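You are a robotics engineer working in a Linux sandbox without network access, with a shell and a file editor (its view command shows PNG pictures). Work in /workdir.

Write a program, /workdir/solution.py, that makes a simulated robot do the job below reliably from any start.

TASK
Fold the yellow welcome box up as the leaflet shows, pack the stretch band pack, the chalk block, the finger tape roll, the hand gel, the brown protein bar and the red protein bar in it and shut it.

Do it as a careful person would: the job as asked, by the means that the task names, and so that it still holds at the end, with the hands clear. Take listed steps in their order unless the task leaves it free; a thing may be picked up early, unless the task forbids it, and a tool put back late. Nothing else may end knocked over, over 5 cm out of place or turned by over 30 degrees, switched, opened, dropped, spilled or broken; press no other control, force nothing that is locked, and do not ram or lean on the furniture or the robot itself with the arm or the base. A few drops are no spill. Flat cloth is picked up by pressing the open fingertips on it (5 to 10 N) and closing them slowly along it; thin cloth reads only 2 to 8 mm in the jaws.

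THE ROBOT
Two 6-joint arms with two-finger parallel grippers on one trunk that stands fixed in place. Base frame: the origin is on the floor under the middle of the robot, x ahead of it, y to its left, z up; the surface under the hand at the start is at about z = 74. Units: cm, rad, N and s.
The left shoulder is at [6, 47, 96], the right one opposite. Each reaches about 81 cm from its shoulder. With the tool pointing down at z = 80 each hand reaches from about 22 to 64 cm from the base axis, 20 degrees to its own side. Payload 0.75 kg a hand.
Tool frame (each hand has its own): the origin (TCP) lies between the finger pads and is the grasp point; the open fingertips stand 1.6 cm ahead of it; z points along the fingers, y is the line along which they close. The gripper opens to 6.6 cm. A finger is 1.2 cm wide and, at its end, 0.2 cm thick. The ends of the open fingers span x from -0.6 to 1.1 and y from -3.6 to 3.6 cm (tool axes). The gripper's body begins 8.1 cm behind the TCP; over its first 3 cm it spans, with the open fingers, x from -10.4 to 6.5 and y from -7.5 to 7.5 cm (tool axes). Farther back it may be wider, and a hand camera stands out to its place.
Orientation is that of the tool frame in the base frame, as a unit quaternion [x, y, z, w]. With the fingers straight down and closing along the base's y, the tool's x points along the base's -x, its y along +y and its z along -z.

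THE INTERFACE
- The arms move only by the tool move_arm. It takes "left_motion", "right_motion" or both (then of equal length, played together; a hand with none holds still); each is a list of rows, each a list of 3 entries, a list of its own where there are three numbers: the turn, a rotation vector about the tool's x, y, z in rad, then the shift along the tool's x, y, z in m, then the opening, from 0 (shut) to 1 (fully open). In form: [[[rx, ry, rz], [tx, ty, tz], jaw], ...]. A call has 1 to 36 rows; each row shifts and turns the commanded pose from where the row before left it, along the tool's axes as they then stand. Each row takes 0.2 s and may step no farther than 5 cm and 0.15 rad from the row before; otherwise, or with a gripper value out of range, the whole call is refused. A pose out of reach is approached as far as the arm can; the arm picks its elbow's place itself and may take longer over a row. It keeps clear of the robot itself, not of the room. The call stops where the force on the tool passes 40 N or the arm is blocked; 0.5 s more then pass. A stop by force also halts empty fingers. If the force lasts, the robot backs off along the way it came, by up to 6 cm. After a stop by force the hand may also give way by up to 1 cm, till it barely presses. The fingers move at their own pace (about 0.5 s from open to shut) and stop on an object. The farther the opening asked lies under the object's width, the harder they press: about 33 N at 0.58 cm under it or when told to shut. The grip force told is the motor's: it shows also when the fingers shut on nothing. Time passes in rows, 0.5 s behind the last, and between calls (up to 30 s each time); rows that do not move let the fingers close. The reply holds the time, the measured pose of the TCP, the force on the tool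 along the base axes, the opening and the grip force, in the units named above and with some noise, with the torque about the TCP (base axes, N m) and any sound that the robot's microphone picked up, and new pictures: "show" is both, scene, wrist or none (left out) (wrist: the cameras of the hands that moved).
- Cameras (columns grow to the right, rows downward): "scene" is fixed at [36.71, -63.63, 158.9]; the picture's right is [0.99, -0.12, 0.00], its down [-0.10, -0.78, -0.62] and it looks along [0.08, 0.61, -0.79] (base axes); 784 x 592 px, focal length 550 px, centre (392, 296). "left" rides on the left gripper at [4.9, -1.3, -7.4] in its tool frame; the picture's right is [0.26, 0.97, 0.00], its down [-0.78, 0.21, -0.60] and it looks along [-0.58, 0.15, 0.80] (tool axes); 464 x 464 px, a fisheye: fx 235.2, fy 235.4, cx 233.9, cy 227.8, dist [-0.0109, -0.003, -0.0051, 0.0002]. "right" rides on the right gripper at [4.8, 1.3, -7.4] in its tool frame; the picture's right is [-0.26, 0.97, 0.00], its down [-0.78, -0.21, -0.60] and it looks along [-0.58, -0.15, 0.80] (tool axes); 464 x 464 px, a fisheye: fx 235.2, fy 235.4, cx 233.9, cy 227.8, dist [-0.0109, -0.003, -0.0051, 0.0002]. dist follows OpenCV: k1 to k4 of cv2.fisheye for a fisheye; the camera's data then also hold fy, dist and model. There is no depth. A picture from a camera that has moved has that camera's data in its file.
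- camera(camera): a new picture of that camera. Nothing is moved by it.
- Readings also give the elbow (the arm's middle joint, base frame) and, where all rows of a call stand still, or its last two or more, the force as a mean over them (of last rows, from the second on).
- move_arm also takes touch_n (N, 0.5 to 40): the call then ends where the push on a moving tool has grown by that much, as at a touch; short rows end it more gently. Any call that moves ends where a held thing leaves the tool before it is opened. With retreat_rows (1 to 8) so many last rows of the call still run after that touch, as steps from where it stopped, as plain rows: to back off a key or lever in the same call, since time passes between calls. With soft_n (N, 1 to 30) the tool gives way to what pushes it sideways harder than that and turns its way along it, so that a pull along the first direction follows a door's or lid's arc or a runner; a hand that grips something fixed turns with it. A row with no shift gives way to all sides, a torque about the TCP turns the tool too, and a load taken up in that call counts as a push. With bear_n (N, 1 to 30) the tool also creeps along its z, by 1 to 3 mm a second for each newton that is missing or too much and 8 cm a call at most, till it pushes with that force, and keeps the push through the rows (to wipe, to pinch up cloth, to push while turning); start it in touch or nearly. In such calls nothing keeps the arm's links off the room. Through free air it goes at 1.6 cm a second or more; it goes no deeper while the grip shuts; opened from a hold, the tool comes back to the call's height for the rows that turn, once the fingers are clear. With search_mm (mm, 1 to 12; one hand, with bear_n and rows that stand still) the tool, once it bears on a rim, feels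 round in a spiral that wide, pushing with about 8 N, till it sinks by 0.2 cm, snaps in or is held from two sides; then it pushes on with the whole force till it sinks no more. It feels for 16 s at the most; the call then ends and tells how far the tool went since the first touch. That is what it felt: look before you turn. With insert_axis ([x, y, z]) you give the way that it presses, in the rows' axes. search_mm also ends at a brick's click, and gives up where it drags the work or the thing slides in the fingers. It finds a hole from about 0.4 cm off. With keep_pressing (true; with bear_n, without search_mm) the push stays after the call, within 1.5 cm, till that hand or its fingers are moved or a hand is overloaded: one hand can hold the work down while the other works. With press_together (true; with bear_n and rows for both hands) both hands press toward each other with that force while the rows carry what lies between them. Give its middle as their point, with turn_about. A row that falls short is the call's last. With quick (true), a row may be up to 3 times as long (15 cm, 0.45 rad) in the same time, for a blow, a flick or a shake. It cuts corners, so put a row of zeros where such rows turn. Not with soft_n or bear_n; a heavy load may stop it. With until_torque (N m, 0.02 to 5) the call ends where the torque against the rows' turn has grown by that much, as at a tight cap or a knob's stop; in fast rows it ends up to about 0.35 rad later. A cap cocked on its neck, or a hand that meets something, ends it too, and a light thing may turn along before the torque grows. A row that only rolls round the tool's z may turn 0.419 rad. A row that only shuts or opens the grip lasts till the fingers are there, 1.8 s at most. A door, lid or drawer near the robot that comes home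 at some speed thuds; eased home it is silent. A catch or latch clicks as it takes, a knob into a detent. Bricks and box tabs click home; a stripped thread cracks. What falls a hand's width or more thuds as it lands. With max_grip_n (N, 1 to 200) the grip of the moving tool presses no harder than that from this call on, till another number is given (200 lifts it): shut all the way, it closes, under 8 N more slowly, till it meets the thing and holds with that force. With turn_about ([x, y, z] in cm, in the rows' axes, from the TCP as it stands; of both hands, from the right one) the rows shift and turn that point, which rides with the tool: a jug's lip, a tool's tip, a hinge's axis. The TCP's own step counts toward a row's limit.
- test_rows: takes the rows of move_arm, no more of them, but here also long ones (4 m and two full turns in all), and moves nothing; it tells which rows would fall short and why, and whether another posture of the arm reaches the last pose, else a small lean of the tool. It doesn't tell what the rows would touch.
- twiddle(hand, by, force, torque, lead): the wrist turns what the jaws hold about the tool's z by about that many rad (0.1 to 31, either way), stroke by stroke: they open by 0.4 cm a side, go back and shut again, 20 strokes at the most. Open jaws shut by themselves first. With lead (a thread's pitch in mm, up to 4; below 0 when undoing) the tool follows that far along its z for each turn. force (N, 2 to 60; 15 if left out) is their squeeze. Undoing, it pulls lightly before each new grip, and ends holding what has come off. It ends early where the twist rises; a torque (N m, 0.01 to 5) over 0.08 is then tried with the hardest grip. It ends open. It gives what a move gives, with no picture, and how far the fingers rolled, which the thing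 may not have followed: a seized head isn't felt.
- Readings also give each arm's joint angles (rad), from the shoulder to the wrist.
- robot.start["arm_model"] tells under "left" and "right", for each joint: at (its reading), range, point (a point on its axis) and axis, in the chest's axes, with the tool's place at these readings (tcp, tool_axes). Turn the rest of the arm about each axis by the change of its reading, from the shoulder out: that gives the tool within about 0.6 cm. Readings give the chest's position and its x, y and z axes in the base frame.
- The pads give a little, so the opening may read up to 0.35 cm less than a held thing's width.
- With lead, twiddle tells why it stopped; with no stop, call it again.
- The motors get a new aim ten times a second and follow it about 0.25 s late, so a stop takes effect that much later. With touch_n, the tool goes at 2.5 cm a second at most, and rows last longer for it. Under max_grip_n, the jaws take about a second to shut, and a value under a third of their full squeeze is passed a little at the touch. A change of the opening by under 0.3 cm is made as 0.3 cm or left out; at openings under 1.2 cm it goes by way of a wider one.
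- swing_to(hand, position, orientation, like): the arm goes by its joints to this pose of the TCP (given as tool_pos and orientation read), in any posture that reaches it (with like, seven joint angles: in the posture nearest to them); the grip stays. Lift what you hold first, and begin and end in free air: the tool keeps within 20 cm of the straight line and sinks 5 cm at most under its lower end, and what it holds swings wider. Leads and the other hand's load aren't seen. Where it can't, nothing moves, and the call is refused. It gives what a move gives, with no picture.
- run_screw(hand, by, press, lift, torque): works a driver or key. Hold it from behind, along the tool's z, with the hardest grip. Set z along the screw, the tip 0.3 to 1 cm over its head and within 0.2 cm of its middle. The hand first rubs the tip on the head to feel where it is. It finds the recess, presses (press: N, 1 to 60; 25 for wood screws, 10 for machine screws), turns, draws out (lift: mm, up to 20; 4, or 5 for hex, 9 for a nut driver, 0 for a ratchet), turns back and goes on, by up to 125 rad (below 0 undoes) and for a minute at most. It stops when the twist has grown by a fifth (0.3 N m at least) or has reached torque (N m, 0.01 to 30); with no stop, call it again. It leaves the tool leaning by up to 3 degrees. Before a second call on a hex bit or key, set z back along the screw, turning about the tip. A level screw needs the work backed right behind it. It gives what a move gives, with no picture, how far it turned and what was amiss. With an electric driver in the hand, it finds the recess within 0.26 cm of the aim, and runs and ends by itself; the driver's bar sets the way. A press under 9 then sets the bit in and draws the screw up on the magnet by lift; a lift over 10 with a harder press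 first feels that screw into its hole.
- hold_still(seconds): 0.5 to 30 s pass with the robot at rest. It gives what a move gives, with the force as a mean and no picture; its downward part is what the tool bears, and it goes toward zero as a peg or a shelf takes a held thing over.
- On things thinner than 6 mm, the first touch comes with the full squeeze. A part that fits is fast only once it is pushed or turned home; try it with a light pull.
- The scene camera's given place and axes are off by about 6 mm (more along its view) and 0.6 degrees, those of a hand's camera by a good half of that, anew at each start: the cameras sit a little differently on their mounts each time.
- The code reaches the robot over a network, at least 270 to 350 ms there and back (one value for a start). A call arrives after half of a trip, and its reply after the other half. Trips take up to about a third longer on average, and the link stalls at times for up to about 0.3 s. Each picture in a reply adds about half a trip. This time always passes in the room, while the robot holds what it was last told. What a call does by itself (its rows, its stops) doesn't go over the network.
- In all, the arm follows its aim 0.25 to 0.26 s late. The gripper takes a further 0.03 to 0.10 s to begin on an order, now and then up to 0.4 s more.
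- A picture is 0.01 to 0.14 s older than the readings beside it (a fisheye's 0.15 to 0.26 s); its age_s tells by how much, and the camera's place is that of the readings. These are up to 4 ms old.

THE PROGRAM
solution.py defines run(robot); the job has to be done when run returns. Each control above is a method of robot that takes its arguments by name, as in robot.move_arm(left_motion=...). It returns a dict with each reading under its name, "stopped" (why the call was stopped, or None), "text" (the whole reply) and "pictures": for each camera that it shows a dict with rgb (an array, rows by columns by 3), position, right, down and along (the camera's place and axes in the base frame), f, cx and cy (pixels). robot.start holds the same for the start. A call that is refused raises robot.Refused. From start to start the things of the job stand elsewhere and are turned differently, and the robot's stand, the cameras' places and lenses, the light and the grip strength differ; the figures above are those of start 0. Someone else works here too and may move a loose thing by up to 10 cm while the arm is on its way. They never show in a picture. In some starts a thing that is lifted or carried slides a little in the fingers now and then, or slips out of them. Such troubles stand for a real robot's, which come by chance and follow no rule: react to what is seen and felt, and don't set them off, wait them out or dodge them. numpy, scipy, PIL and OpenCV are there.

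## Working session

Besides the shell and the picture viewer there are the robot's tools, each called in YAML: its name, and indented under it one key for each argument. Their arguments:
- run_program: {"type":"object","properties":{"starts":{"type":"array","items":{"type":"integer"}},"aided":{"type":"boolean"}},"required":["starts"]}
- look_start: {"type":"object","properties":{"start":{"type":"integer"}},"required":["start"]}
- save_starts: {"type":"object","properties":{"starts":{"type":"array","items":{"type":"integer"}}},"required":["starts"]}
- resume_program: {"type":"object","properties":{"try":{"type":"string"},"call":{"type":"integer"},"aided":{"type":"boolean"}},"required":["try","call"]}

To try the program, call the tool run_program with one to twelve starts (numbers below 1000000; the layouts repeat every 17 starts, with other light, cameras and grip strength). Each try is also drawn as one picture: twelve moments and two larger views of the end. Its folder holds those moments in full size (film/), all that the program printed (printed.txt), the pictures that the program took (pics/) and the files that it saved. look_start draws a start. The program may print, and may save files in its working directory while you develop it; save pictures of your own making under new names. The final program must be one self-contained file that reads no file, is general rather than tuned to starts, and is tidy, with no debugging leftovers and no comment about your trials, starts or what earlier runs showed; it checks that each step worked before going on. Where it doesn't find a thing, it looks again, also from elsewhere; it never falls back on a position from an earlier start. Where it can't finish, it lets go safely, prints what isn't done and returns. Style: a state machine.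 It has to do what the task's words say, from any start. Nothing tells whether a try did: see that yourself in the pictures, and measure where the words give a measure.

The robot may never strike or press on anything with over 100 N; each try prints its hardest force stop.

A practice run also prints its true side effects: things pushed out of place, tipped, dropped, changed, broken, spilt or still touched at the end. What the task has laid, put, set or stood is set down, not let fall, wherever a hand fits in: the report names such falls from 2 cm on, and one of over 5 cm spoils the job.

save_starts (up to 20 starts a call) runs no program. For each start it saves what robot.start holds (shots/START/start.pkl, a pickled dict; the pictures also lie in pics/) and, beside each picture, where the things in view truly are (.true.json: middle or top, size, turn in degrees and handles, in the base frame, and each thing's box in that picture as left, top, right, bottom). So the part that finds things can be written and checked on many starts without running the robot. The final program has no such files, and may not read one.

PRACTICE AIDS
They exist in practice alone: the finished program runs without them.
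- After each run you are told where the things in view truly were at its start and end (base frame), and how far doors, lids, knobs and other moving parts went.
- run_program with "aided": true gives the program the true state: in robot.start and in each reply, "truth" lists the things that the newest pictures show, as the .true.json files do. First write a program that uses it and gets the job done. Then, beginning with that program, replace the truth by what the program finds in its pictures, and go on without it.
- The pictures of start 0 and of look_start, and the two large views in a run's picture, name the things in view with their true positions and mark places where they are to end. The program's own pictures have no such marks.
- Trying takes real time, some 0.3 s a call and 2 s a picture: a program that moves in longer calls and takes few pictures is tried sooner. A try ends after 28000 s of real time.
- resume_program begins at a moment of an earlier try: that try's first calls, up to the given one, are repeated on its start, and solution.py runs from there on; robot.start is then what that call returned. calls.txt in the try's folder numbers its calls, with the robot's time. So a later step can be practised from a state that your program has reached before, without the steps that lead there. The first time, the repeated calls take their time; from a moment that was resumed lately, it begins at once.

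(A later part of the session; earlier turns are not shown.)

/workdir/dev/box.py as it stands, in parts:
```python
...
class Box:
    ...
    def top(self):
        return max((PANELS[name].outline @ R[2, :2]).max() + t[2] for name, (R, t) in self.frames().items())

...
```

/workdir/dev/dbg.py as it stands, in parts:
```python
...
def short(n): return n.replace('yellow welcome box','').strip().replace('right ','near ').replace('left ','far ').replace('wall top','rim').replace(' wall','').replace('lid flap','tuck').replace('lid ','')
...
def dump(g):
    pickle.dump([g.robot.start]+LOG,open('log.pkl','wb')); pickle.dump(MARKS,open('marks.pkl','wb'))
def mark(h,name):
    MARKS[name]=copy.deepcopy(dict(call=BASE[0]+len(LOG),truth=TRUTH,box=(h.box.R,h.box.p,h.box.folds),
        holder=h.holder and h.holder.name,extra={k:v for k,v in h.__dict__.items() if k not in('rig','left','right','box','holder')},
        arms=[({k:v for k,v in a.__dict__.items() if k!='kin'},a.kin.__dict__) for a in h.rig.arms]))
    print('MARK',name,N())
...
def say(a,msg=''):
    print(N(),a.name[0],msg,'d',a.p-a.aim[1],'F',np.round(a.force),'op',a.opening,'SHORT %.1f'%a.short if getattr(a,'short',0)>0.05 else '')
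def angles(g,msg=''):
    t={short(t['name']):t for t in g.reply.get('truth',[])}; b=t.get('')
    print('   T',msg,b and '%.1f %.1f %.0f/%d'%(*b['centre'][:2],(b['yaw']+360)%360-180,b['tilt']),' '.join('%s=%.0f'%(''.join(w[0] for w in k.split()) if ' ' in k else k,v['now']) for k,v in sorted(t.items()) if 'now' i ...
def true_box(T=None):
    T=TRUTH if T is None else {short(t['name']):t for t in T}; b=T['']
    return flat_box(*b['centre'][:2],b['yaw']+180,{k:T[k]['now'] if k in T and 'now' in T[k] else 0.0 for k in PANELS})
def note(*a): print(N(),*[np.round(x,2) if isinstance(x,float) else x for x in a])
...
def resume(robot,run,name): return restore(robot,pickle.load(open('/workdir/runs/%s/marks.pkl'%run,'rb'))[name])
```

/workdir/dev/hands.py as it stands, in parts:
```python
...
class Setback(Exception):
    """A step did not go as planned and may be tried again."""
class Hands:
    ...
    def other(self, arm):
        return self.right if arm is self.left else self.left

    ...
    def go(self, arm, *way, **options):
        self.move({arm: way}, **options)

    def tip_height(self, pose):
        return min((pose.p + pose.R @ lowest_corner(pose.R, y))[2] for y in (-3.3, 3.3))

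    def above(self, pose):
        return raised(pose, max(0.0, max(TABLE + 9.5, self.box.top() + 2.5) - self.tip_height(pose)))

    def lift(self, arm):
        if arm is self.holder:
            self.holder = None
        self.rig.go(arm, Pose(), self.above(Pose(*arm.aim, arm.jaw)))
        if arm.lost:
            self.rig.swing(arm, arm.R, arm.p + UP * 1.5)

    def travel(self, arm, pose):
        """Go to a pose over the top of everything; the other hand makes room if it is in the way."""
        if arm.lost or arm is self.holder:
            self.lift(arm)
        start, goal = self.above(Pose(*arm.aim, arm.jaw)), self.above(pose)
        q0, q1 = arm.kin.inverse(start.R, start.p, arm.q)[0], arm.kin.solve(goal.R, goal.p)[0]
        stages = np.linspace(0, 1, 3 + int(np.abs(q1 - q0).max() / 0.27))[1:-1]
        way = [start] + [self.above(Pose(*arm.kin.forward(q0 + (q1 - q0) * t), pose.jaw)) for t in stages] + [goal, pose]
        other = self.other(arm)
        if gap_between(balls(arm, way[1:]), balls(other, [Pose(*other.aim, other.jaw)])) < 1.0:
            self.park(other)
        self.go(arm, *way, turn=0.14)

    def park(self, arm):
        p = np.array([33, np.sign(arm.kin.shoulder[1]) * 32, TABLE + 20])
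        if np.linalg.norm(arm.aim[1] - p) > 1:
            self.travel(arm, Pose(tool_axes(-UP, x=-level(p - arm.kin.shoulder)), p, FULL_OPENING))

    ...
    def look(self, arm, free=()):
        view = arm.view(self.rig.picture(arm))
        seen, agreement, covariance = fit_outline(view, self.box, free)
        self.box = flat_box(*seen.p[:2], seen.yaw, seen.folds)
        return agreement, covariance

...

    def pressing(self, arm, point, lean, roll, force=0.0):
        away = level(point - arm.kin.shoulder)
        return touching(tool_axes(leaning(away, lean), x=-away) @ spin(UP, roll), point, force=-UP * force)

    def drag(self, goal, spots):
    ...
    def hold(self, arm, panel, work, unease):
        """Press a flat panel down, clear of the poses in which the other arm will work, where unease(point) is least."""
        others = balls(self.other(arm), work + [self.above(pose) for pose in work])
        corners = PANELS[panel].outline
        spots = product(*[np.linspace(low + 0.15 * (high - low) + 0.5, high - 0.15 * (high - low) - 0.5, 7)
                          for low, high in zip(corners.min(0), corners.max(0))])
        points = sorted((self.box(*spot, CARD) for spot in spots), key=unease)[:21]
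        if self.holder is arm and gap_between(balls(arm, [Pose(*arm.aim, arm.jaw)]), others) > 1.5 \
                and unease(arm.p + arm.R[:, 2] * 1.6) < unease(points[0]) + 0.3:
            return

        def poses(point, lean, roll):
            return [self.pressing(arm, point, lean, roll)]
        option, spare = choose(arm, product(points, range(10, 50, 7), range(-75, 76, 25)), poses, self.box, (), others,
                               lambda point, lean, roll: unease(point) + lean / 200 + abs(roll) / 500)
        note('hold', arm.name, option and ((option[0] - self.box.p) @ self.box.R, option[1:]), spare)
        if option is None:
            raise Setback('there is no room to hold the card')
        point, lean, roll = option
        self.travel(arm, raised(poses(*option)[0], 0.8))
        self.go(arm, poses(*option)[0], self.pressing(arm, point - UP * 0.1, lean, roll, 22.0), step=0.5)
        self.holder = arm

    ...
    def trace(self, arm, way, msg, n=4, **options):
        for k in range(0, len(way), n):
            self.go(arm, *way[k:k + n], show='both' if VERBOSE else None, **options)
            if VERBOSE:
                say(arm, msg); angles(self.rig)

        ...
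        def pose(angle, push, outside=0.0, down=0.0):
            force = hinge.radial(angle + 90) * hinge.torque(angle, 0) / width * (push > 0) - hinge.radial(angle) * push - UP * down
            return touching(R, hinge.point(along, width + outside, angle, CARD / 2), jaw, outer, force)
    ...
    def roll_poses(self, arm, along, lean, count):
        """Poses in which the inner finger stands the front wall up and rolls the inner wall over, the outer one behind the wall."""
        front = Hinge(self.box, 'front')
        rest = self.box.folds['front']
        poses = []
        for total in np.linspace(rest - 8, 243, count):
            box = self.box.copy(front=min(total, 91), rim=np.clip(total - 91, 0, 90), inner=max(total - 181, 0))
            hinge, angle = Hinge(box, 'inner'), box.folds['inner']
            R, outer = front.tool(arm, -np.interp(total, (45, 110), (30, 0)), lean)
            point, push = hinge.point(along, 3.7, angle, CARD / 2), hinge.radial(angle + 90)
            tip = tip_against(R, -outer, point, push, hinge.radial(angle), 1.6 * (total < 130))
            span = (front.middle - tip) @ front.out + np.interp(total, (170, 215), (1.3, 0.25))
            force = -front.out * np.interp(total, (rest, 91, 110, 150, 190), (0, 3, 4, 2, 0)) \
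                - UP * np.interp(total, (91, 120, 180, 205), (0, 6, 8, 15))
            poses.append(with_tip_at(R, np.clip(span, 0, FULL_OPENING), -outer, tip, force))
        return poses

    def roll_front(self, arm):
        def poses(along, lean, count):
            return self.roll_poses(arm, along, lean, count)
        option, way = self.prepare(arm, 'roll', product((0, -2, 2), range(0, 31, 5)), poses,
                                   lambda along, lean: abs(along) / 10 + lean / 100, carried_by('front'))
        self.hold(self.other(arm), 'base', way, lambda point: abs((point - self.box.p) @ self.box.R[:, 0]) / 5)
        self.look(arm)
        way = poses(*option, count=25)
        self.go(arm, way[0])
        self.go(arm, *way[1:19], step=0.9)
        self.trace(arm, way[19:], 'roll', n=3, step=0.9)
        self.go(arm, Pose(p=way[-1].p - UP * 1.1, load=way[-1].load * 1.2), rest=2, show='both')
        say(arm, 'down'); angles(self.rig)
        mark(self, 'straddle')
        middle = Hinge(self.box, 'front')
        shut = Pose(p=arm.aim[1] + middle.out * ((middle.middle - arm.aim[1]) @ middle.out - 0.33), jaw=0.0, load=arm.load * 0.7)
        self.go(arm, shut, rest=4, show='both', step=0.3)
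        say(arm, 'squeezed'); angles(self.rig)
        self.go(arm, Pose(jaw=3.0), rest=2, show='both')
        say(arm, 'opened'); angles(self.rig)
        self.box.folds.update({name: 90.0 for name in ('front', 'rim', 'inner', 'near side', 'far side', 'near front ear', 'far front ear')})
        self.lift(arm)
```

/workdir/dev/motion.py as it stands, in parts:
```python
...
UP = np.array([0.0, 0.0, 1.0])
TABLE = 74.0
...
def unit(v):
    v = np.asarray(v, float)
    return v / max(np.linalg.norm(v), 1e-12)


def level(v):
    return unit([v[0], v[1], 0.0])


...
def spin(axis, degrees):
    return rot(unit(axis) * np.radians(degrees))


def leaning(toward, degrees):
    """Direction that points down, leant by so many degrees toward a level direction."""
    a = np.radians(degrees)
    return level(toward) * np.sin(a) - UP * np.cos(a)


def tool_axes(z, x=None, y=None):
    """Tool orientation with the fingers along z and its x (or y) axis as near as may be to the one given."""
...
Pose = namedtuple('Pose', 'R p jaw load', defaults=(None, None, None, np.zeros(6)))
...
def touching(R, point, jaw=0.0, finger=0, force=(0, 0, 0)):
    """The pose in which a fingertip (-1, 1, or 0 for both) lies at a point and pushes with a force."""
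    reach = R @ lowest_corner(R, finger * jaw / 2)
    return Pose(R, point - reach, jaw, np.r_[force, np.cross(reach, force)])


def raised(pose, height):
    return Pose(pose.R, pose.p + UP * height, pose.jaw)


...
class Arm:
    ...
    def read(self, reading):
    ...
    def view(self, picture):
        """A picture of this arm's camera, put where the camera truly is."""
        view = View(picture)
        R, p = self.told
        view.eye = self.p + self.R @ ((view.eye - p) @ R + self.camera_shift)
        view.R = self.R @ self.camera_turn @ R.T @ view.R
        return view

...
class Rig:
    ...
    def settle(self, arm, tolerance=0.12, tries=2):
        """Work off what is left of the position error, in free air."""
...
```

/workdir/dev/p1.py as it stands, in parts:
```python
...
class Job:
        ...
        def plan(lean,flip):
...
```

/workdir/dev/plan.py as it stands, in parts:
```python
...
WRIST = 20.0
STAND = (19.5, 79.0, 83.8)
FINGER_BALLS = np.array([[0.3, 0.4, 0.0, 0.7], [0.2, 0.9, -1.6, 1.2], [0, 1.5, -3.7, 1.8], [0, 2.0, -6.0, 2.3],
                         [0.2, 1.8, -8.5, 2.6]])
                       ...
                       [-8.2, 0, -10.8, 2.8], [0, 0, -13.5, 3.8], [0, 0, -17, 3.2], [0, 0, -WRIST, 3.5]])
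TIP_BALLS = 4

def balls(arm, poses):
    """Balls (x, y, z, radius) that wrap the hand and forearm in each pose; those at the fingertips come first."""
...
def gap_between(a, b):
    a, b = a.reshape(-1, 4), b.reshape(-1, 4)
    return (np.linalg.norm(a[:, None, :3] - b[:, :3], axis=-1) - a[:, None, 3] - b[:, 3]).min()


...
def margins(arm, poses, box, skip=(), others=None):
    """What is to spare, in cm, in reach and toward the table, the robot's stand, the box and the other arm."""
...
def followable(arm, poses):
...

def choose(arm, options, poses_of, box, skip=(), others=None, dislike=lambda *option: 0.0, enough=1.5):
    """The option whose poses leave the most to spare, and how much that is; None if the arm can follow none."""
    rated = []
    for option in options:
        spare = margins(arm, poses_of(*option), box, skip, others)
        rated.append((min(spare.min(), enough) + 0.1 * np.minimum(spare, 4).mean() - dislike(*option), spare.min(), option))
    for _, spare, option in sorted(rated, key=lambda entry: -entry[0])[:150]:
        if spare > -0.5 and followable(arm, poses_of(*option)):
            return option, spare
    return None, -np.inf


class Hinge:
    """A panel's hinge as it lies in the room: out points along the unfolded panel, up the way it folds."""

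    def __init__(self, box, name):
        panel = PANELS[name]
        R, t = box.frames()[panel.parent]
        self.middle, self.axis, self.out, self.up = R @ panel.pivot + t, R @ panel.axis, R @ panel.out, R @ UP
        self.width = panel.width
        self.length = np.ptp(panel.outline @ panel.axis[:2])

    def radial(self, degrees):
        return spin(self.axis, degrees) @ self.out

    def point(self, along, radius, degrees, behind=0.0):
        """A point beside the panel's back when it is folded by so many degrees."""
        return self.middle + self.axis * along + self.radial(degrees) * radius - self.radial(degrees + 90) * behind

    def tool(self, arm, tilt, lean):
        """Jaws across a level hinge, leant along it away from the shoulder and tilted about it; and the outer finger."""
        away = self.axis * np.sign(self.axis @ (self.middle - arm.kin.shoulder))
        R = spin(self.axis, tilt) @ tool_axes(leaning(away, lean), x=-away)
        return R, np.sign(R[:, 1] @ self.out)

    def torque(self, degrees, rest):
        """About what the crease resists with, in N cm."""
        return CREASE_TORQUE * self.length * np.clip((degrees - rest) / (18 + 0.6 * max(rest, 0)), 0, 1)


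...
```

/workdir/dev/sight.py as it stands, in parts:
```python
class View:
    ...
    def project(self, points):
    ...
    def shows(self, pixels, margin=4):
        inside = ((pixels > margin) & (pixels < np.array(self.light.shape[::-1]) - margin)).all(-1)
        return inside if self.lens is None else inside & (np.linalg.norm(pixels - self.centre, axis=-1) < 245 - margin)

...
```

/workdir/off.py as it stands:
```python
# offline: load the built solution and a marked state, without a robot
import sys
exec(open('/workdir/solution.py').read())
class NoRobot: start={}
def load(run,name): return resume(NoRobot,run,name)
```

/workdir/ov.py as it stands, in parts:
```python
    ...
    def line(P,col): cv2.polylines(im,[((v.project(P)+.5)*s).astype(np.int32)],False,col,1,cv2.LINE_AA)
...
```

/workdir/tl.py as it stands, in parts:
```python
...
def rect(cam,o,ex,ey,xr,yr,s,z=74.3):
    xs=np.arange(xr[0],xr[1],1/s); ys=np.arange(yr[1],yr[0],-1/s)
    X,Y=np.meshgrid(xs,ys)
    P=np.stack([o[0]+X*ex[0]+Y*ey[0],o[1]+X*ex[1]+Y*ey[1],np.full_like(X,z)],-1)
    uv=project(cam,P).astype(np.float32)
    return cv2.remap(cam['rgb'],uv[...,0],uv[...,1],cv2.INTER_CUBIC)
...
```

View /workdir/v/a.png

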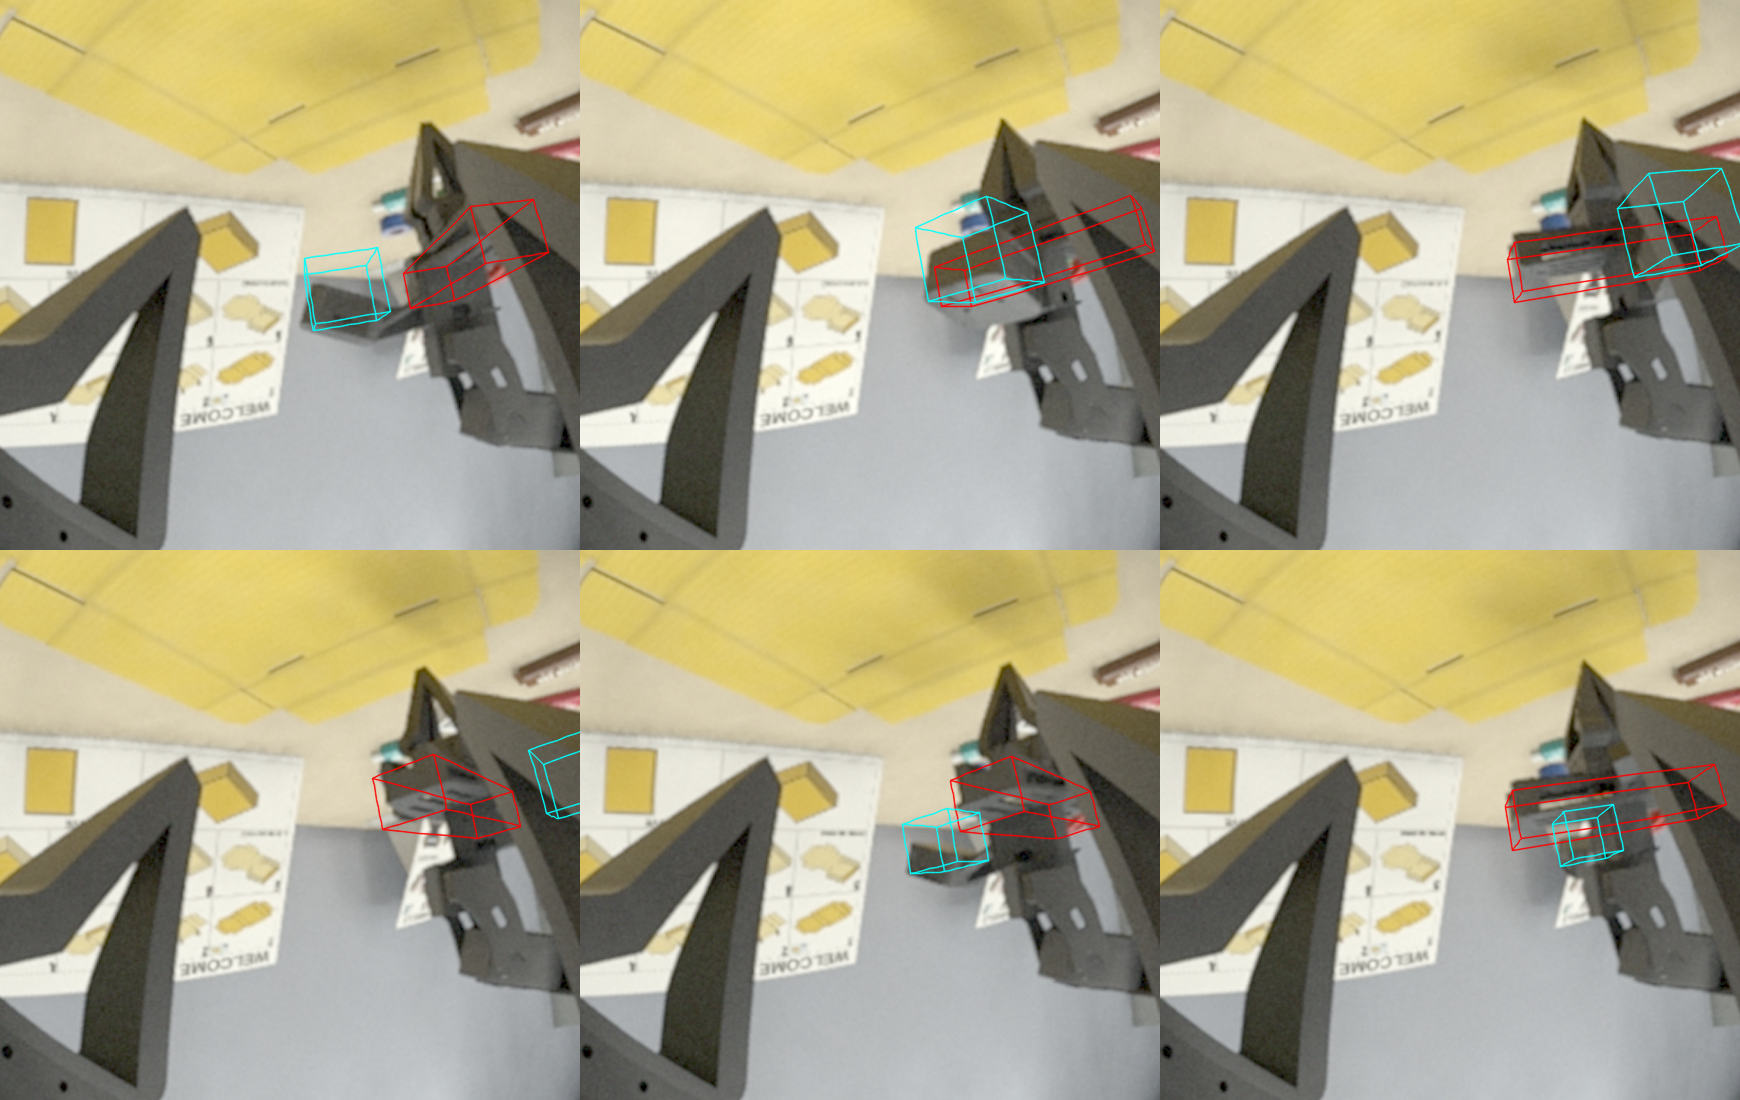

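```bash
cd /workdir && python3 - <<'EOF'
s=open('dev/plan.py').read()
a=s.index('FINGER_BALLS'); b=s.index('TIP_BALLS = 4')
s=s[:a]+'''FINGER_BALLS = np.array([[0.3, 0.4, 0.0, 0.7], [0.2, 0.9, -1.6, 1.2], [0, 1.4, -3.7, 1.8], [0, 1.6, -6.0, 2.2]])
BODY_BALLS = np.array([[0, y, -8.9, 2.7] for y in (-5.7, -2.9, 0, 2.9, 5.7)]
                      + [[4.9, 0, -8.3, 2.5], [-5, 0, -12.3, 2.3], [-8.2, 0, -11, 3.1],
                         [0, 0, -13, 3.8], [0, 0, -17, 3.4], [0, 0, -WRIST, 3.7]])
'''+s[b:]
open('dev/plan.py','w').write(s)
EOF
cat > dev/e9.py <<'EOF'
def run(robot):
    h=resume(robot,'030_start0','front'); g=h.rig; L,R=g.arms
    try:
        h.roll_front(L); h.look(L); mark(h,'rolled')
    finally: dump(g)
EOF
./mk.sh motion.py box.py sight.py plan.py hands.py dbg.py e9.py; cat > dry.py <<'EOF'
exec(open('/workdir/off.py').read())
class Done(Exception): pass
def dry(h,f,*a,**k):
    h.travel=lambda *a:None; h.go=lambda *a,**k:None; h.holder=None
    def stop(*a,**k): raise Done
    h.look=stop; t=time.time()
    try: getattr(h,f)(*a,**k)
    except Done: pass
    except Setback as e: print('SETBACK',e)
import time
EOF
python3 - <<'EOF'
exec(open('/workdir/dry.py').read())
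h=load('018_start0','placed'); L,R=h.rig.arms
dry(h,'fold_flap',R,'far side',[3,5,0],'base',143); h.box.folds['far side']=85
dry(h,'fold_flap',L,'near side',[3,5,0],'base',143)
h=load('027_start0','moved'); L,R=h.rig.arms
for A,n in ((R,'far back ear'),(R,'near back ear'),(L,'far front ear'),(L,'near front ear')):
    dry(h,'turn_ear',A,n,150); h.box.folds[n]=89
dry(h,'fold_flap',L,'rim',[0,2,-2],'front',55,width=6.0,jaw=3.2,slant=20)
h.box.folds['front']=8
dry(h,'fold_flap',L,'front',[0,2,-2],'base',90,width=11.2,slant=20)
h.box.folds.update(front=35,rim=22)
dry(h,'roll_front',L)
EOF
```

```text
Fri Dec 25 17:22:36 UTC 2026
#35 far side right (3, 10, 30) 2.16
#35 hold left (array([-6.96, -3.7 ,  0.3 ]), (31, 25)) 2.68
#35 near side left (5, 10, 5) 1.52
#35 hold right (array([6.96, 1.85, 0.3 ]), (31, 75)) 0.33
#94 far back ear right (0, 1) 2.16
#94 hold left (array([-2.32,  3.7 ,  0.3 ]), (17, 25)) 1.51
#94 near back ear right (0, 1) 3.55
#94 hold left (array([2.32, 3.7 , 0.3 ]), (31, -75)) 0.5
#94 far front ear left (15, -1) 2.21
#94 hold right (array([-4.64, -1.85,  0.3 ]), (10, -50)) 1.53
#94 near front ear left (0, 1) 0.6
#94 hold right (array([ 4.64, -1.85,  0.3 ]), (10, 50)) 1.71
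#94 rim left (0, 20, 0) 2.7
#94 hold right (array([-0.  ,  9.97,  0.3 ]), (31, 25)) -0.46
#94 front left (0, 20, 0) 2.82
#94 hold right (array([-0.  , -5.55,  0.3 ]), (10, 75)) 1.31
#94 roll left (0, 0) 1.94
#94 hold right (array([-2.32, -5.56,  0.3 ]), (17, 25)) 0.04
```

```bash
cd /workdir && python3 - <<'EOF'
s=open('dev/hands.py').read()
s=s.replace('''        return raised(pose, max(0.0, max(TABLE + 9.5, self.box.top() + 2.5) - self.tip_height(pose)))
''','''        """The pose drawn back along the fingers till they clear the box."""
        rise = max(0.0, max(TABLE + 8.5, self.box.top() + 2.5) - self.tip_height(pose))
        return Pose(pose.R, pose.p + pose.R[:, 2] * rise / min(pose.R[2, 2], -0.7), pose.jaw)
''')
s=s.replace('''    def pressing(self, arm, point, lean, roll, force=0.0):
        away = level(point - arm.kin.shoulder)
        return touching(tool_axes(leaning(away, lean), x=-away) @ spin(UP, roll), point, force=-UP * force)
''','''    def pressing(self, arm, point, lean, roll, bank=0.0, force=0.0):
        away = level(point - arm.kin.shoulder)
        return touching(spin(away, bank) @ tool_axes(leaning(away, lean), x=-away) @ spin(UP, roll), point, force=-UP * force)
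''')
a=s.index("        def poses(point, lean, roll):"); b=s.index("        self.holder = arm")
s=s[:a]+'''        def poses(*option):
            return [self.pressing(arm, *option), self.above(self.pressing(arm, *option))]
        option, spare = choose(arm, product(points, range(10, 45, 7), range(-90, 91, 30), (-18, 0, 18)), poses, self.box, (), others,
                               lambda point, lean, roll, bank: unease(point) + lean / 200 + abs(roll) / 500 + abs(bank) / 100)
        note('hold', arm.name, option and ((option[0] - self.box.p) @ self.box.R, option[1:]), spare)
        if option is None:
            raise Setback('there is no room to hold the card')
        self.travel(arm, raised(poses(*option)[0], 0.8))
        self.go(arm, poses(*option)[0], self.pressing(arm, option[0] - UP * 0.1, *option[1:], force=22.0), step=0.5)
'''+s[b:]
s=s.replace("self.hold(self.other(arm), 'base', way, lambda point: abs((point - self.box.p) @ self.box.R[:, 0]) / 5)","self.hold(self.other(arm), 'base', poses(*option, count=13)[:10], lambda point: abs((point - self.box.p) @ self.box.R[:, 0]) / 8)")
s=s.replace("""        self.go(arm, *way[1:19], step=0.9)
        self.trace(arm, way[19:], 'roll', n=3, step=0.9)
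""","""        self.go(arm, *way[1:19], step=0.9, show='both'); angles(self.rig)
        self.park(self.other(arm))
        self.trace(arm, way[19:], 'roll', n=3, step=0.9)
""")
s=s.replace("(91, 120, 180, 205), (0, 6, 8, 15))","(91, 120, 180, 205), (0, 6, 8, 10))").replace("load=way[-1].load * 1.2","load=way[-1].load * 1.0")
s=s.replace("if gap_between(balls(arm, way[1:]), balls(other, [Pose(*other.aim, other.jaw)])) < 1.0:\n            self.park(other)","if gap_between(balls(arm, way[1:]), balls(other, [Pose(*other.aim, other.jaw)])) < 0.7:\n            note('conflict', arm.name)\n            self.park(other)")
open('dev/hands.py','w').write(s)
s=open('dev/plan.py').read()
a=s.index("def choose("); b=s.index("class Hinge")
s=s[:a]+'''def choose(arm, options, poses_of, box, skip=(), others=None, dislike=lambda *option: 0.0, enough=1.5):
    """The least disliked option whose poses leave enough to spare, and how much that is; None if there is none."""
    best, best_spare, best_rating = None, -np.inf, -np.inf
    for option in sorted(options, key=lambda option: dislike(*option)):
        if enough - dislike(*option) <= best_rating:
            break
        poses = poses_of(*option)
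        spare = margins(arm, poses, box, skip, others).min()
        rating = min(spare, enough) - dislike(*option)
        if spare > -0.5 and rating > best_rating and followable(arm, poses):
            best, best_spare, best_rating = option, spare, rating
    return best, best_spare


'''+s[b:]
open('dev/plan.py','w').write(s)
EOF
./mk.sh motion.py box.py sight.py plan.py hands.py dbg.py e9.py; cat > t1.py <<'EOF'
exec(open('/workdir/dry.py').read())
h=load('018_start0','placed'); L,R=h.rig.arms
dry(h,'fold_flap',R,'far side',[3,5,0],'base',143); h.box.folds['far side']=85
dry(h,'fold_flap',L,'near side',[3,5,0],'base',143)
h=load('027_start0','moved'); L,R=h.rig.arms
for A,n in ((R,'far back ear'),(R,'near back ear'),(L,'far front ear'),(L,'near front ear')):
    dry(h,'turn_ear',A,n,150); h.box.folds[n]=89
dry(h,'fold_flap',L,'rim',[0,2,-2],'front',55,width=6.0,jaw=3.2,slant=20)
h.box.folds['front']=8
dry(h,'fold_flap',L,'front',[0,2,-2],'base',90,width=11.2,slant=20)
h.box.folds.update(front=35,rim=22)
dry(h,'roll_front',L)
EOF
time python3 t1.py
```

```text
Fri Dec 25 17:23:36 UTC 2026
#35 far side right (3, 10, 30) 2.16
#35 hold left (array([-6.96, -3.7 ,  0.3 ]), (24, 30, 0)) 1.51
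#35 near side left (5, 10, 5) 1.52
#35 hold right (array([6.96, 3.7 , 0.3 ]), (38, 60, 18)) 1.56
#94 far back ear right (0, 1) 2.16
#94 hold left (array([0.  , 1.85, 0.3 ]), (31, 30, 0)) 1.52
#94 near back ear right (0, 1) 3.55
#94 hold left (array([0.  , 1.85, 0.3 ]), (38, -90, -18)) 1.48
#94 far front ear left (15, -1) 2.21
#94 hold right (array([-2.32, -1.85,  0.3 ]), (10, 30, 18)) 1.43
#94 near front ear left (0, 1) 0.6
#94 hold right (array([ 2.32, -1.85,  0.3 ]), (24, 60, 18)) 1.66
#94 rim left (0, 20, 0) 2.7
#94 hold right (array([-0.  ,  9.97,  0.3 ]), (38, 30, 18)) 1.51
#94 front left (0, 20, 0) 2.82
#94 hold right (array([-0.  , -5.55,  0.3 ]), (17, 0, 18)) 1.68
#94 roll left (0, 0) 1.94
#94 hold right (array([-0.  , -5.55,  0.3 ]), (10, 90, 18)) 1.59
real	0m14.931s
user	0m12.866s
sys	0m0.246s
```

```bash
cd /workdir && python3 - <<'EOF'
s=open('dev/hands.py').read()
s=s.replace("""        self.park(self.other(arm))
        self.trace(arm, way[19:]""","""        self.lift(self.other(arm))
        self.trace(arm, way[19:]""")
open('dev/hands.py','w').write(s)
EOF
./mk.sh motion.py box.py sight.py plan.py hands.py dbg.py e9.py
```

```text
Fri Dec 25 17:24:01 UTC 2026
```

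resume_program:
  try: "030_start0"
  call: 174
  aided: true

```text
start 0: the program ran to its end; ended at 512 s after 15 calls; force stops 0; side effects: none; picture: runs/034_start0/film.png
truly, at the start (base frame, cm): yellow welcome box middle [43.5, -4.7, 74.1], turned 175.0 degrees; stretch band pack middle [49.8, 33.3, 75.0], turned 0.0 degrees; yellow welcome box inside top [43.4, -4.9, 74.3], turned 175.0 degrees; chalk block middle [46.4, 23.7, 75.1], turned -64.0 degrees; finger tape roll middle [63.5, 34.5, 75.2], turned -74.0 degrees; hand gel middle [57.1, 26.1, 75.0], turned -20.0 degrees; brown protein bar middle [32.9, 22.7, 74.9], turned -3.0 degrees; red protein bar middle [36.6, 33.2, 74.9], turned -24.0 degrees; yellow welcome box right side middle [30.1, -3.5, 74.1], turned to 0.0 degrees (shut 90.0, open 0.0); yellow welcome box right front ear middle [31.2, 7.7, 74.1], turned to -0.0 degrees (shut 90.0, open 0.0); yellow welcome box right back ear middle [29.1, -14.7, 74.1], turned to 0.0 degrees (shut 90.0, open 0.0); yellow welcome box front wall middle [44.6, 6.6, 74.1], turned to -0.0 degrees (shut 90.0, open 0.0); yellow welcome box wall top middle [44.8, 9.7, 74.1], turned to -0.0 degrees (shut 90.0, open 0.0); small yellow plate middle [56.5, 40.5, 78.6], turned 0.0 degrees; medium green plate middle [56.5, 44.9, 79.6], turned 0.0 degrees; yellow welcome box inner wall middle [45.1, 12.7, 74.1], turned to -0.0 degrees (shut 90.0, open 0.0)
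truly, at the end (base frame, cm): yellow welcome box middle [37.8, -5.9, 74.1], turned -170.0 degrees; stretch band pack middle [49.8, 33.3, 75.0], turned 0.0 degrees; yellow welcome box inside top [37.9, -6.1, 74.3], turned -170.0 degrees; chalk block middle [46.4, 23.7, 75.1], turned -64.0 degrees; finger tape roll middle [63.5, 34.5, 75.2], turned -74.0 degrees; hand gel middle [57.1, 26.1, 75.0], turned -20.0 degrees; brown protein bar middle [32.9, 22.7, 74.9], turned -3.0 degrees; red protein bar middle [36.6, 33.2, 74.9], turned -24.0 degrees; yellow welcome box wall top middle [36.5, 2.3, 79.8], turned to 69.6 degrees (shut 90.0, open 0.0); yellow welcome box inner wall middle [36.5, 1.9, 77.2], turned to 109.0 degrees (shut 90.0, open 0.0); yellow welcome box front wall middle [36.4, 2.6, 76.9], turned to 89.8 degrees (shut 90.0, open 0.0); yellow welcome box right front ear middle [28.8, 1.0, 76.9], turned to 89.6 degrees (shut 90.0, open 0.0); yellow welcome box right back ear middle [31.6, -15.5, 76.9], turned to 88.3 degrees (shut 90.0, open 0.0); yellow welcome box back wall middle [39.7, -17.2, 74.2], turned to 0.0 degrees (shut 90.0, open 0.0); yellow welcome box left back ear middle [46.9, -13.0, 76.9], turned to 87.7 degrees (shut 90.0, open 0.0); yellow welcome box left side middle [48.4, -4.2, 76.9], turned to 89.6 degrees (shut 90.0, open 0.0)
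truly, parts that move: yellow welcome box right side turns from 90 (shut) to 0 (open) degrees: 0 at the start, 0 to 90.5 on the way, 89.5 at the end; yellow welcome box right front ear turns from 90 (shut) to 0 (open) degrees: -0 at the start, -0 to 93.7 on the way, 89.6 at the end; yellow welcome box right back ear turns from 90 (shut) to 0 (open) degrees: 0 at the start, 0 to 89.3 on the way, 88.3 at the end; yellow welcome box front wall turns from 90 (shut) to 0 (open) degrees: -0 at the start, -0 to 90.6 on the way, 89.8 at the end; yellow welcome box wall top turns from 90 (shut) to 0 (open) degrees: -0 at the start, -0 to 98.6 on the way, 69.6 at the end; yellow welcome box inner wall turns from 90 (shut) to 0 (open) degrees: -0 at the start, -0 to 109.8 on the way, 109 at the end; yellow welcome box back wall turns from 90 (shut) to 0 (open) degrees: 0.1 at the start, -0 to 0.1 on the way, 0 at the end; yellow welcome box left back ear turns from 90 (shut) to 0 (open) degrees: 88.6 at the start, 87.7 to 88.6 on the way, 87.7 at the end
#174 roll left (0, 0) 2.34
#175 hold right (array([-0.  , -5.55,  0.3 ]), (24, 0, 18)) 1.65
   V [37.55 -6.62] 9.5 q 0.94 {} sd [0.14 0.13] [0.5]   T  37.9 -6.5 10/0 fbe=89 ffe=88 fs=86 inner=1 nbe=89 nfe=89 ns=86
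   T  37.9 -6.5 10/0 fbe=89 ffe=94 front=90 inner=13 nbe=89 nfe=94 rim=97
#183 l roll d [-0.49  0.5  -0.77] F [ 2. -2.  7.] op 4.18 
   T  37.8 -6.0 10/0 ffe=93 fs=90 front=90 inner=36 nbe=89 nfe=93 ns=90 rim=99
#184 l roll d [-0.52  0.67 -0.96] F [ 6. -8.  0.] op 2.96 
   T  37.7 -5.6 10/0 ffe=90 fs=90 front=89 inner=59 nbe=89 nfe=90 ns=90 rim=96
#185 l down d [-0.49  0.85 -0.95] F [-3.  4. 11.] op 2.65 
   T  37.7 -5.5 10/0 ffe=90 fs=90 front=89 inner=64 nbe=89 nfe=90 ns=90 rim=96
MARK straddle #185
#186 l squeezed d [-0.41  0.61 -0.98] F [ 6. -9. -2.] op 0.82 
   T  37.8 -5.9 10/0 ffe=90 fs=90 front=90 inner=110 nbe=88 nfe=90 ns=90 rim=70
#187 l opened d [-0.34  0.64 -0.62] F [ 1. -1. -4.] op 2.98 
   T  37.8 -5.9 10/0 ffe=90 fs=90 front=90 inner=109 nbe=88 nfe=90 ns=90 rim=70
   V [37.88 -5.77] 9.0 q 0.83 {} sd [0.19 0.06] [0.3]   T  37.8 -5.9 10/0 fbe=88 ffe=90 front=90 inner=109 nbe=88 nfe=90 rim=70
MARK rolled #189
```

```bash
cd /workdir && python3 - <<'EOF'
import pickle,cv2,numpy as np
log=pickle.load(open('runs/034_start0/log.pkl','rb'))
for e in log[-5:]:
    print([l for l in e['text'].split('\n') if not any(k in l for k in ('left_','right_','chest','joints allow','time_s'))], [k for k in e if k not in log[1]])
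print([t for t in log[-1]['truth'] if 'inner' in t['name'] or 'top' in t['name']])
ims=[cv2.resize(e['pictures']['left']['rgb'],None,fx=1.5,fy=1.5,interpolation=cv2.INTER_CUBIC) for e in (log[-3],log[-1])]
cv2.imwrite('v/a.png',(255*(np.hstack(ims)/255.)**0.7).astype(np.uint8)[...,::-1])
EOF
```

```text
[] ['left_mean force', 'right_mean force']
[] ['left_mean force', 'right_mean force']
[] ['left_mean force', 'right_mean force']
[] []
[] ['left_mean force', 'right_mean force', 'box']
[{'name': 'yellow welcome box wall top', 'centre': [36.5, 2.3, 79.8], 'moves': 'turns', 'axis': [0.99, 0.17, 0.0], 'pivot': [36.4, 2.6, 79.7], 'now': 69.6, 'shut_open': [90.0, 0.0]}, {'name': 'yellow welcome box inner wall', 'centre': [36.5, 1.9, 77.2], 'handles': [[36.5, 1.9, 75.3]], 'moves': 'turns', 'axis': [0.99, 0.17, 0.0], 'pivot': [36.5, 2.0, 79.9], 'now': 109.0, 'shut_open': [90.0, 0.0]}]
```

View /workdir/v/a.png

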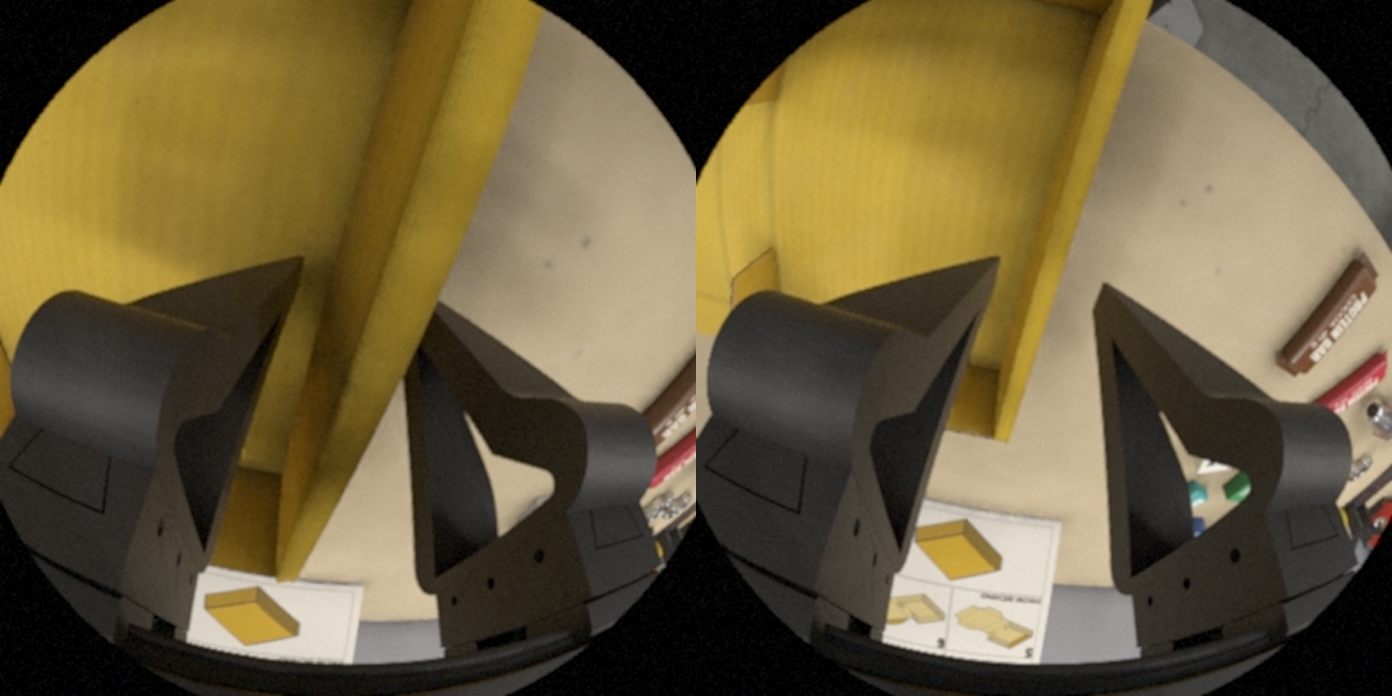

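```bash
cd /workdir && cat > dev/e9.py <<'EOF'
def run(robot):
    h=resume(robot,'034_start0','rolled'); g=h.rig; L,R=g.arms
    try:
        h.box.folds.update(rim=90,inner=90)
        P=lambda z,f: touching(tool_axes(-UP,x=h.box.R[:,1]),h.box(0,8.2,z),force=-UP*f)
        h.travel(L,P(7,0)); g.settle(L); h.look(L)
        h.go(L,P(6.0,0),step=0.5); say(L)
        for f in (6,12,20,28):
            h.go(L,P(5.8,f),rest=2,show='wrist'); say(L,f); angles(g); print(g.reply['text'][-330:-200])
        h.lift(L); h.look(L); mark(h,'seated')
    finally: dump(g)
EOF
./mk.sh motion.py box.py sight.py plan.py hands.py dbg.py e9.py
```

```text
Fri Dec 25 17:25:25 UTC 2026
```

resume_program:
  try: "034_start0"
  call: 189
  aided: true

```text
start 0: the program ran to its end; ended at 531 s after 10 calls; force stops 0; side effects: none; picture: runs/035_start0/film.png
truly, at the start (base frame, cm): yellow welcome box middle [43.5, -4.7, 74.1], turned 175.0 degrees; stretch band pack middle [49.8, 33.3, 75.0], turned 0.0 degrees; yellow welcome box inside top [43.4, -4.9, 74.3], turned 175.0 degrees; chalk block middle [46.4, 23.7, 75.1], turned -64.0 degrees; finger tape roll middle [63.5, 34.5, 75.2], turned -74.0 degrees; hand gel middle [57.1, 26.1, 75.0], turned -20.0 degrees; brown protein bar middle [32.9, 22.7, 74.9], turned -3.0 degrees; red protein bar middle [36.6, 33.2, 74.9], turned -24.0 degrees; yellow welcome box right side middle [30.1, -3.5, 74.1], turned to 0.0 degrees (shut 90.0, open 0.0); yellow welcome box right front ear middle [31.2, 7.7, 74.1], turned to -0.0 degrees (shut 90.0, open 0.0); yellow welcome box right back ear middle [29.1, -14.7, 74.1], turned to 0.0 degrees (shut 90.0, open 0.0); yellow welcome box front wall middle [44.6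, 6.6, 74.1], turned to -0.0 degrees (shut 90.0, open 0.0); yellow welcome box wall top middle [44.8, 9.7, 74.1], turned to -0.0 degrees (shut 90.0, open 0.0); small yellow plate middle [56.5, 40.5, 78.6], turned 0.0 degrees; medium green plate middle [56.5, 44.9, 79.6], turned 0.0 degrees; yellow welcome box inner wall middle [45.1, 12.7, 74.1], turned to -0.0 degrees (shut 90.0, open 0.0)
truly, at the end (base frame, cm): yellow welcome box middle [37.7, -5.8, 74.2], turned -170.0 degrees; stretch band pack middle [49.8, 33.3, 75.0], turned 0.0 degrees; yellow welcome box inside top [37.8, -5.9, 74.3], turned -170.0 degrees; chalk block middle [46.4, 23.7, 75.1], turned -64.0 degrees; finger tape roll middle [63.5, 34.5, 75.2], turned -74.0 degrees; hand gel middle [57.1, 26.1, 75.0], turned -20.0 degrees; brown protein bar middle [32.9, 22.7, 74.9], turned -3.0 degrees; red protein bar middle [36.6, 33.2, 74.9], turned -24.0 degrees; yellow welcome box wall top middle [36.3, 2.5, 79.8], turned to 69.9 degrees (shut 90.0, open 0.0); yellow welcome box inner wall middle [36.4, 2.1, 77.2], turned to 108.3 degrees (shut 90.0, open 0.0); yellow welcome box front wall middle [36.3, 2.8, 76.9], turned to 89.8 degrees (shut 90.0, open 0.0); yellow welcome box right front ear middle [28.7, 1.2, 76.9], turned to 89.6 degrees (shut 90.0, open 0.0); yellow welcome box right back ear middle [31.5, -15.4, 76.9], turned to 88.3 degrees (shut 90.0, open 0.0); yellow welcome box back wall middle [39.6, -17.0, 74.2], turned to -0.1 degrees (shut 90.0, open 0.0); yellow welcome box left side middle [48.3, -4.0, 76.9], turned to 89.5 degrees (shut 90.0, open 0.0); yellow welcome box right side middle [27.2, -7.6, 76.9], turned to 89.4 degrees (shut 90.0, open 0.0)
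truly, parts that move: yellow welcome box right side turns from 90 (shut) to 0 (open) degrees: 0 at the start, 0 to 90.5 on the way, 89.4 at the end; yellow welcome box right front ear turns from 90 (shut) to 0 (open) degrees: -0 at the start, -0 to 93.7 on the way, 89.6 at the end; yellow welcome box right back ear turns from 90 (shut) to 0 (open) degrees: 0 at the start, 0 to 89.3 on the way, 88.3 at the end; yellow welcome box front wall turns from 90 (shut) to 0 (open) degrees: -0 at the start, -0 to 90.6 on the way, 89.8 at the end; yellow welcome box wall top turns from 90 (shut) to 0 (open) degrees: -0 at the start, -0 to 98.6 on the way, 69.9 at the end; yellow welcome box inner wall turns from 90 (shut) to 0 (open) degrees: -0 at the start, -0 to 109.8 on the way, 108.3 at the end; yellow welcome box back wall turns from 90 (shut) to 0 (open) degrees: 0.1 at the start, -0.9 to 0.1 on the way, -0.1 at the end; yellow welcome box left back ear turns from 90 (shut) to 0 (open) degrees: 88.6 at the start, 87.7 to 88.6 on the way, 87.7 at the end
   V [37.69 -5.88] 9.0 q 0.93 {} sd [0.09 0.04] [0.3]   T  37.8 -5.9 10/0 ffe=90 fs=90 front=90 inner=109 nbe=88 nfe=90 rim=70
#193 l  d [0.12 0.01 0.1 ] F [0. 1. 5.] op 0.0 
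#194 l 6 d [0.13 0.   0.29] F [-3.  5. 12.] op 0.0 
   T  37.8 -5.9 10/0 ffe=90 fs=90 front=90 inner=109 nbe=88 nfe=90 rim=70
, 0.01]
right_opening: 0.0
right_gripper_force: 23.5
right_joint angles: [0.548, 0.222, 0.0, 2.009, 0.649, 0.658, -0.637]
right_el
#195 l 12 d [0.13 0.01 0.28] F [ 1.  1. 19.] op 0.0 
   T  37.8 -5.9 10/0 ffe=90 fs=90 front=90 inner=109 nbe=88 nfe=90 rim=70
, 0.02]
right_opening: 0.0
right_gripper_force: 24.2
right_joint angles: [0.548, 0.222, 0.0, 2.009, 0.649, 0.658, -0.637]
right_el
#196 l 20 d [0.13 0.02 0.27] F [ 3. -2. 26.] op 0.0 
   T  37.8 -5.9 10/0 ffe=90 fs=90 front=90 inner=108 nbe=88 nfe=90 rim=70
, 0.03]
right_opening: 0.0
right_gripper_force: 23.9
right_joint angles: [0.548, 0.222, 0.0, 2.009, 0.649, 0.658, -0.637]
right_el
#197 l 28 d [0.11 0.07 0.24] F [ 5. -4. 33.] op 0.0 
   T  37.8 -5.9 10/1 back=-1 ffe=90 fs=90 front=90 inner=108 nbe=88 nfe=90 rim=70
right_opening: 0.0
right_gripper_force: 24.8
right_joint angles: [0.548, 0.222, 0.0, 2.009, 0.649, 0.658, -0.637]
right_elbow: [16
   V [37.6  -5.74] 9.1 q 0.90 {} sd [0.1  0.04] [0.3]   T  37.7 -5.8 10/0 ffe=90 fs=90 front=90 inner=108 nbe=88 nfe=90 rim=70
MARK seated #199
```

```bash
cd /workdir && cat > rect.py <<'EOF'
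exec(open('/workdir/off.py').read())
def views(h,run):
    log=pickle.load(open(sorted(__import__('glob').glob('runs/%s*'%run))[-1]+'/log.pkl','rb'))
    for i,e in enumerate(log):
        for a in h.rig.arms:
            if 'cal' in e and a.name in e['pictures']:
                a.offset,a.camera_shift,a.camera_turn=e['cal'][a.name]; a.read(e)
                yield i,a,a.view(e['pictures'][a.name]),e
def rectify(v,box,u0,u1,v0,v1,s,z=0.3):
    uu,vv=np.meshgrid(np.arange(u0,u1,1/s),np.arange(v1,v0,-1/s))
    P=np.stack([uu,vv,np.full_like(uu,z)],-1)@box.R.T+box.p
    px=v.project(P).astype(np.float32)
    return cv2.remap(v.rgb,px[...,0],px[...,1],cv2.INTER_CUBIC)
EOF
python3 - <<'EOF'
exec(open('/workdir/rect.py').read())
h=load('018_start0','placed'); C=[]
for run in ('026','027','018','033'):
  for i,a,v,e in views(h,run):
    if not any(t['name']=='yellow welcome box' for t in e.get('truth',[])): continue
    b=true_box(e['truth'])
    for s in (-1,1):
        P=b(6*s,8,0.3); px=v.project(P); d=unit(P-v.eye)
        if v.shows(px,30): C.append((np.linalg.norm(P-v.eye)/d[2]**2,run,i,s,v,b,abs(d@b.R[:,1])))
C.sort(key=lambda c:c[0]); ims=[]
for c in C[:8]:
    print(np.round(c[0],1),c[1:4],np.round(c[6],2)); im=rectify(c[4],c[5],6*c[3]-4,6*c[3]+4,6.5,10,50)
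    for vv in (7.5,8.0,8.65): cv2.line(im,(0,int((10-vv)*50)),(25,int((10-vv)*50)),(255,0,0),1)
    ims.append(im)
cv2.imwrite('v/a.png',np.vstack([np.hstack(ims[:4]),np.hstack(ims[4:])])[...,::-1])
EOF
```

```text
12.0 ('027', 15, -1) 0.04
12.2 ('027', 14, -1) 0.04
13.1 ('018', 59, -1) 0.18
15.0 ('027', 13, -1) 0.03
15.1 ('018', 58, -1) 0.18
18.7 ('018', 57, -1) 0.14
19.3 ('027', 92, -1) 0.11
20.0 ('027', 79, 1) 0.09
```

View /workdir/v/a.png

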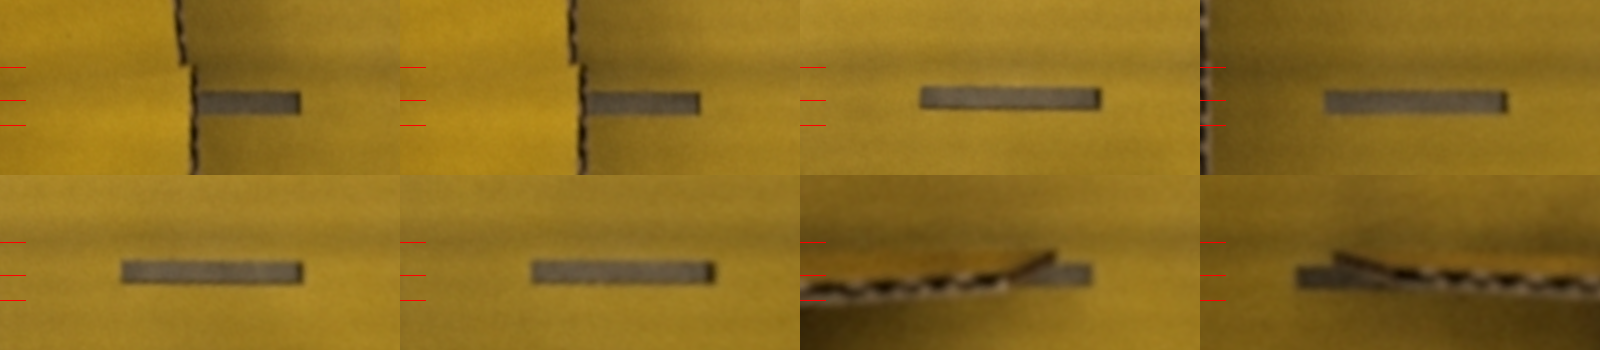

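```bash
cd /workdir && cat > dev/e9.py <<'EOF'
def run(robot):
    h=resume(robot,'034_start0','straddle'); g=h.rig; L,R=g.arms; arm=L
    def show(m):
        say(L,m); t={short(t['name']):t for t in g.reply['truth']}; print([t[k]['now'] for k in ('front','rim','inner') if k in t], g.reply['left_gripper_force'], g.reply['left_tool_pos'])
    try:
        middle = Hinge(h.box, 'front')
        p=arm.aim[1] + middle.out * ((middle.middle - arm.aim[1]) @ middle.out - 0.33)+UP*0.6
        h.go(arm, Pose(p=p,jaw=0.0,load=arm.load*0.5), rest=4, show='wrist', step=0.3); show('squeezed')
        h.go(arm, Pose(load=arm.load), rest=10, show='wrist'); show('wait')
        for n in (20,12,7):
            h.go(arm, Pose(load=arm.load), rest=5, show='wrist',max_grip_n=n); show(n)
        h.go(arm, Pose(jaw=3.0), rest=2, show='wrist',max_grip_n=200); show('open')
        h.box.folds.update({name: 90.0 for name in ('front', 'rim', 'inner', 'near side', 'far side', 'near front ear', 'far front ear')})
        h.lift(L); h.look(L); mark(h,'rolled')
    finally: dump(g)
EOF
./mk.sh motion.py box.py sight.py plan.py hands.py dbg.py e9.py
```

```text
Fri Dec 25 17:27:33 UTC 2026
```

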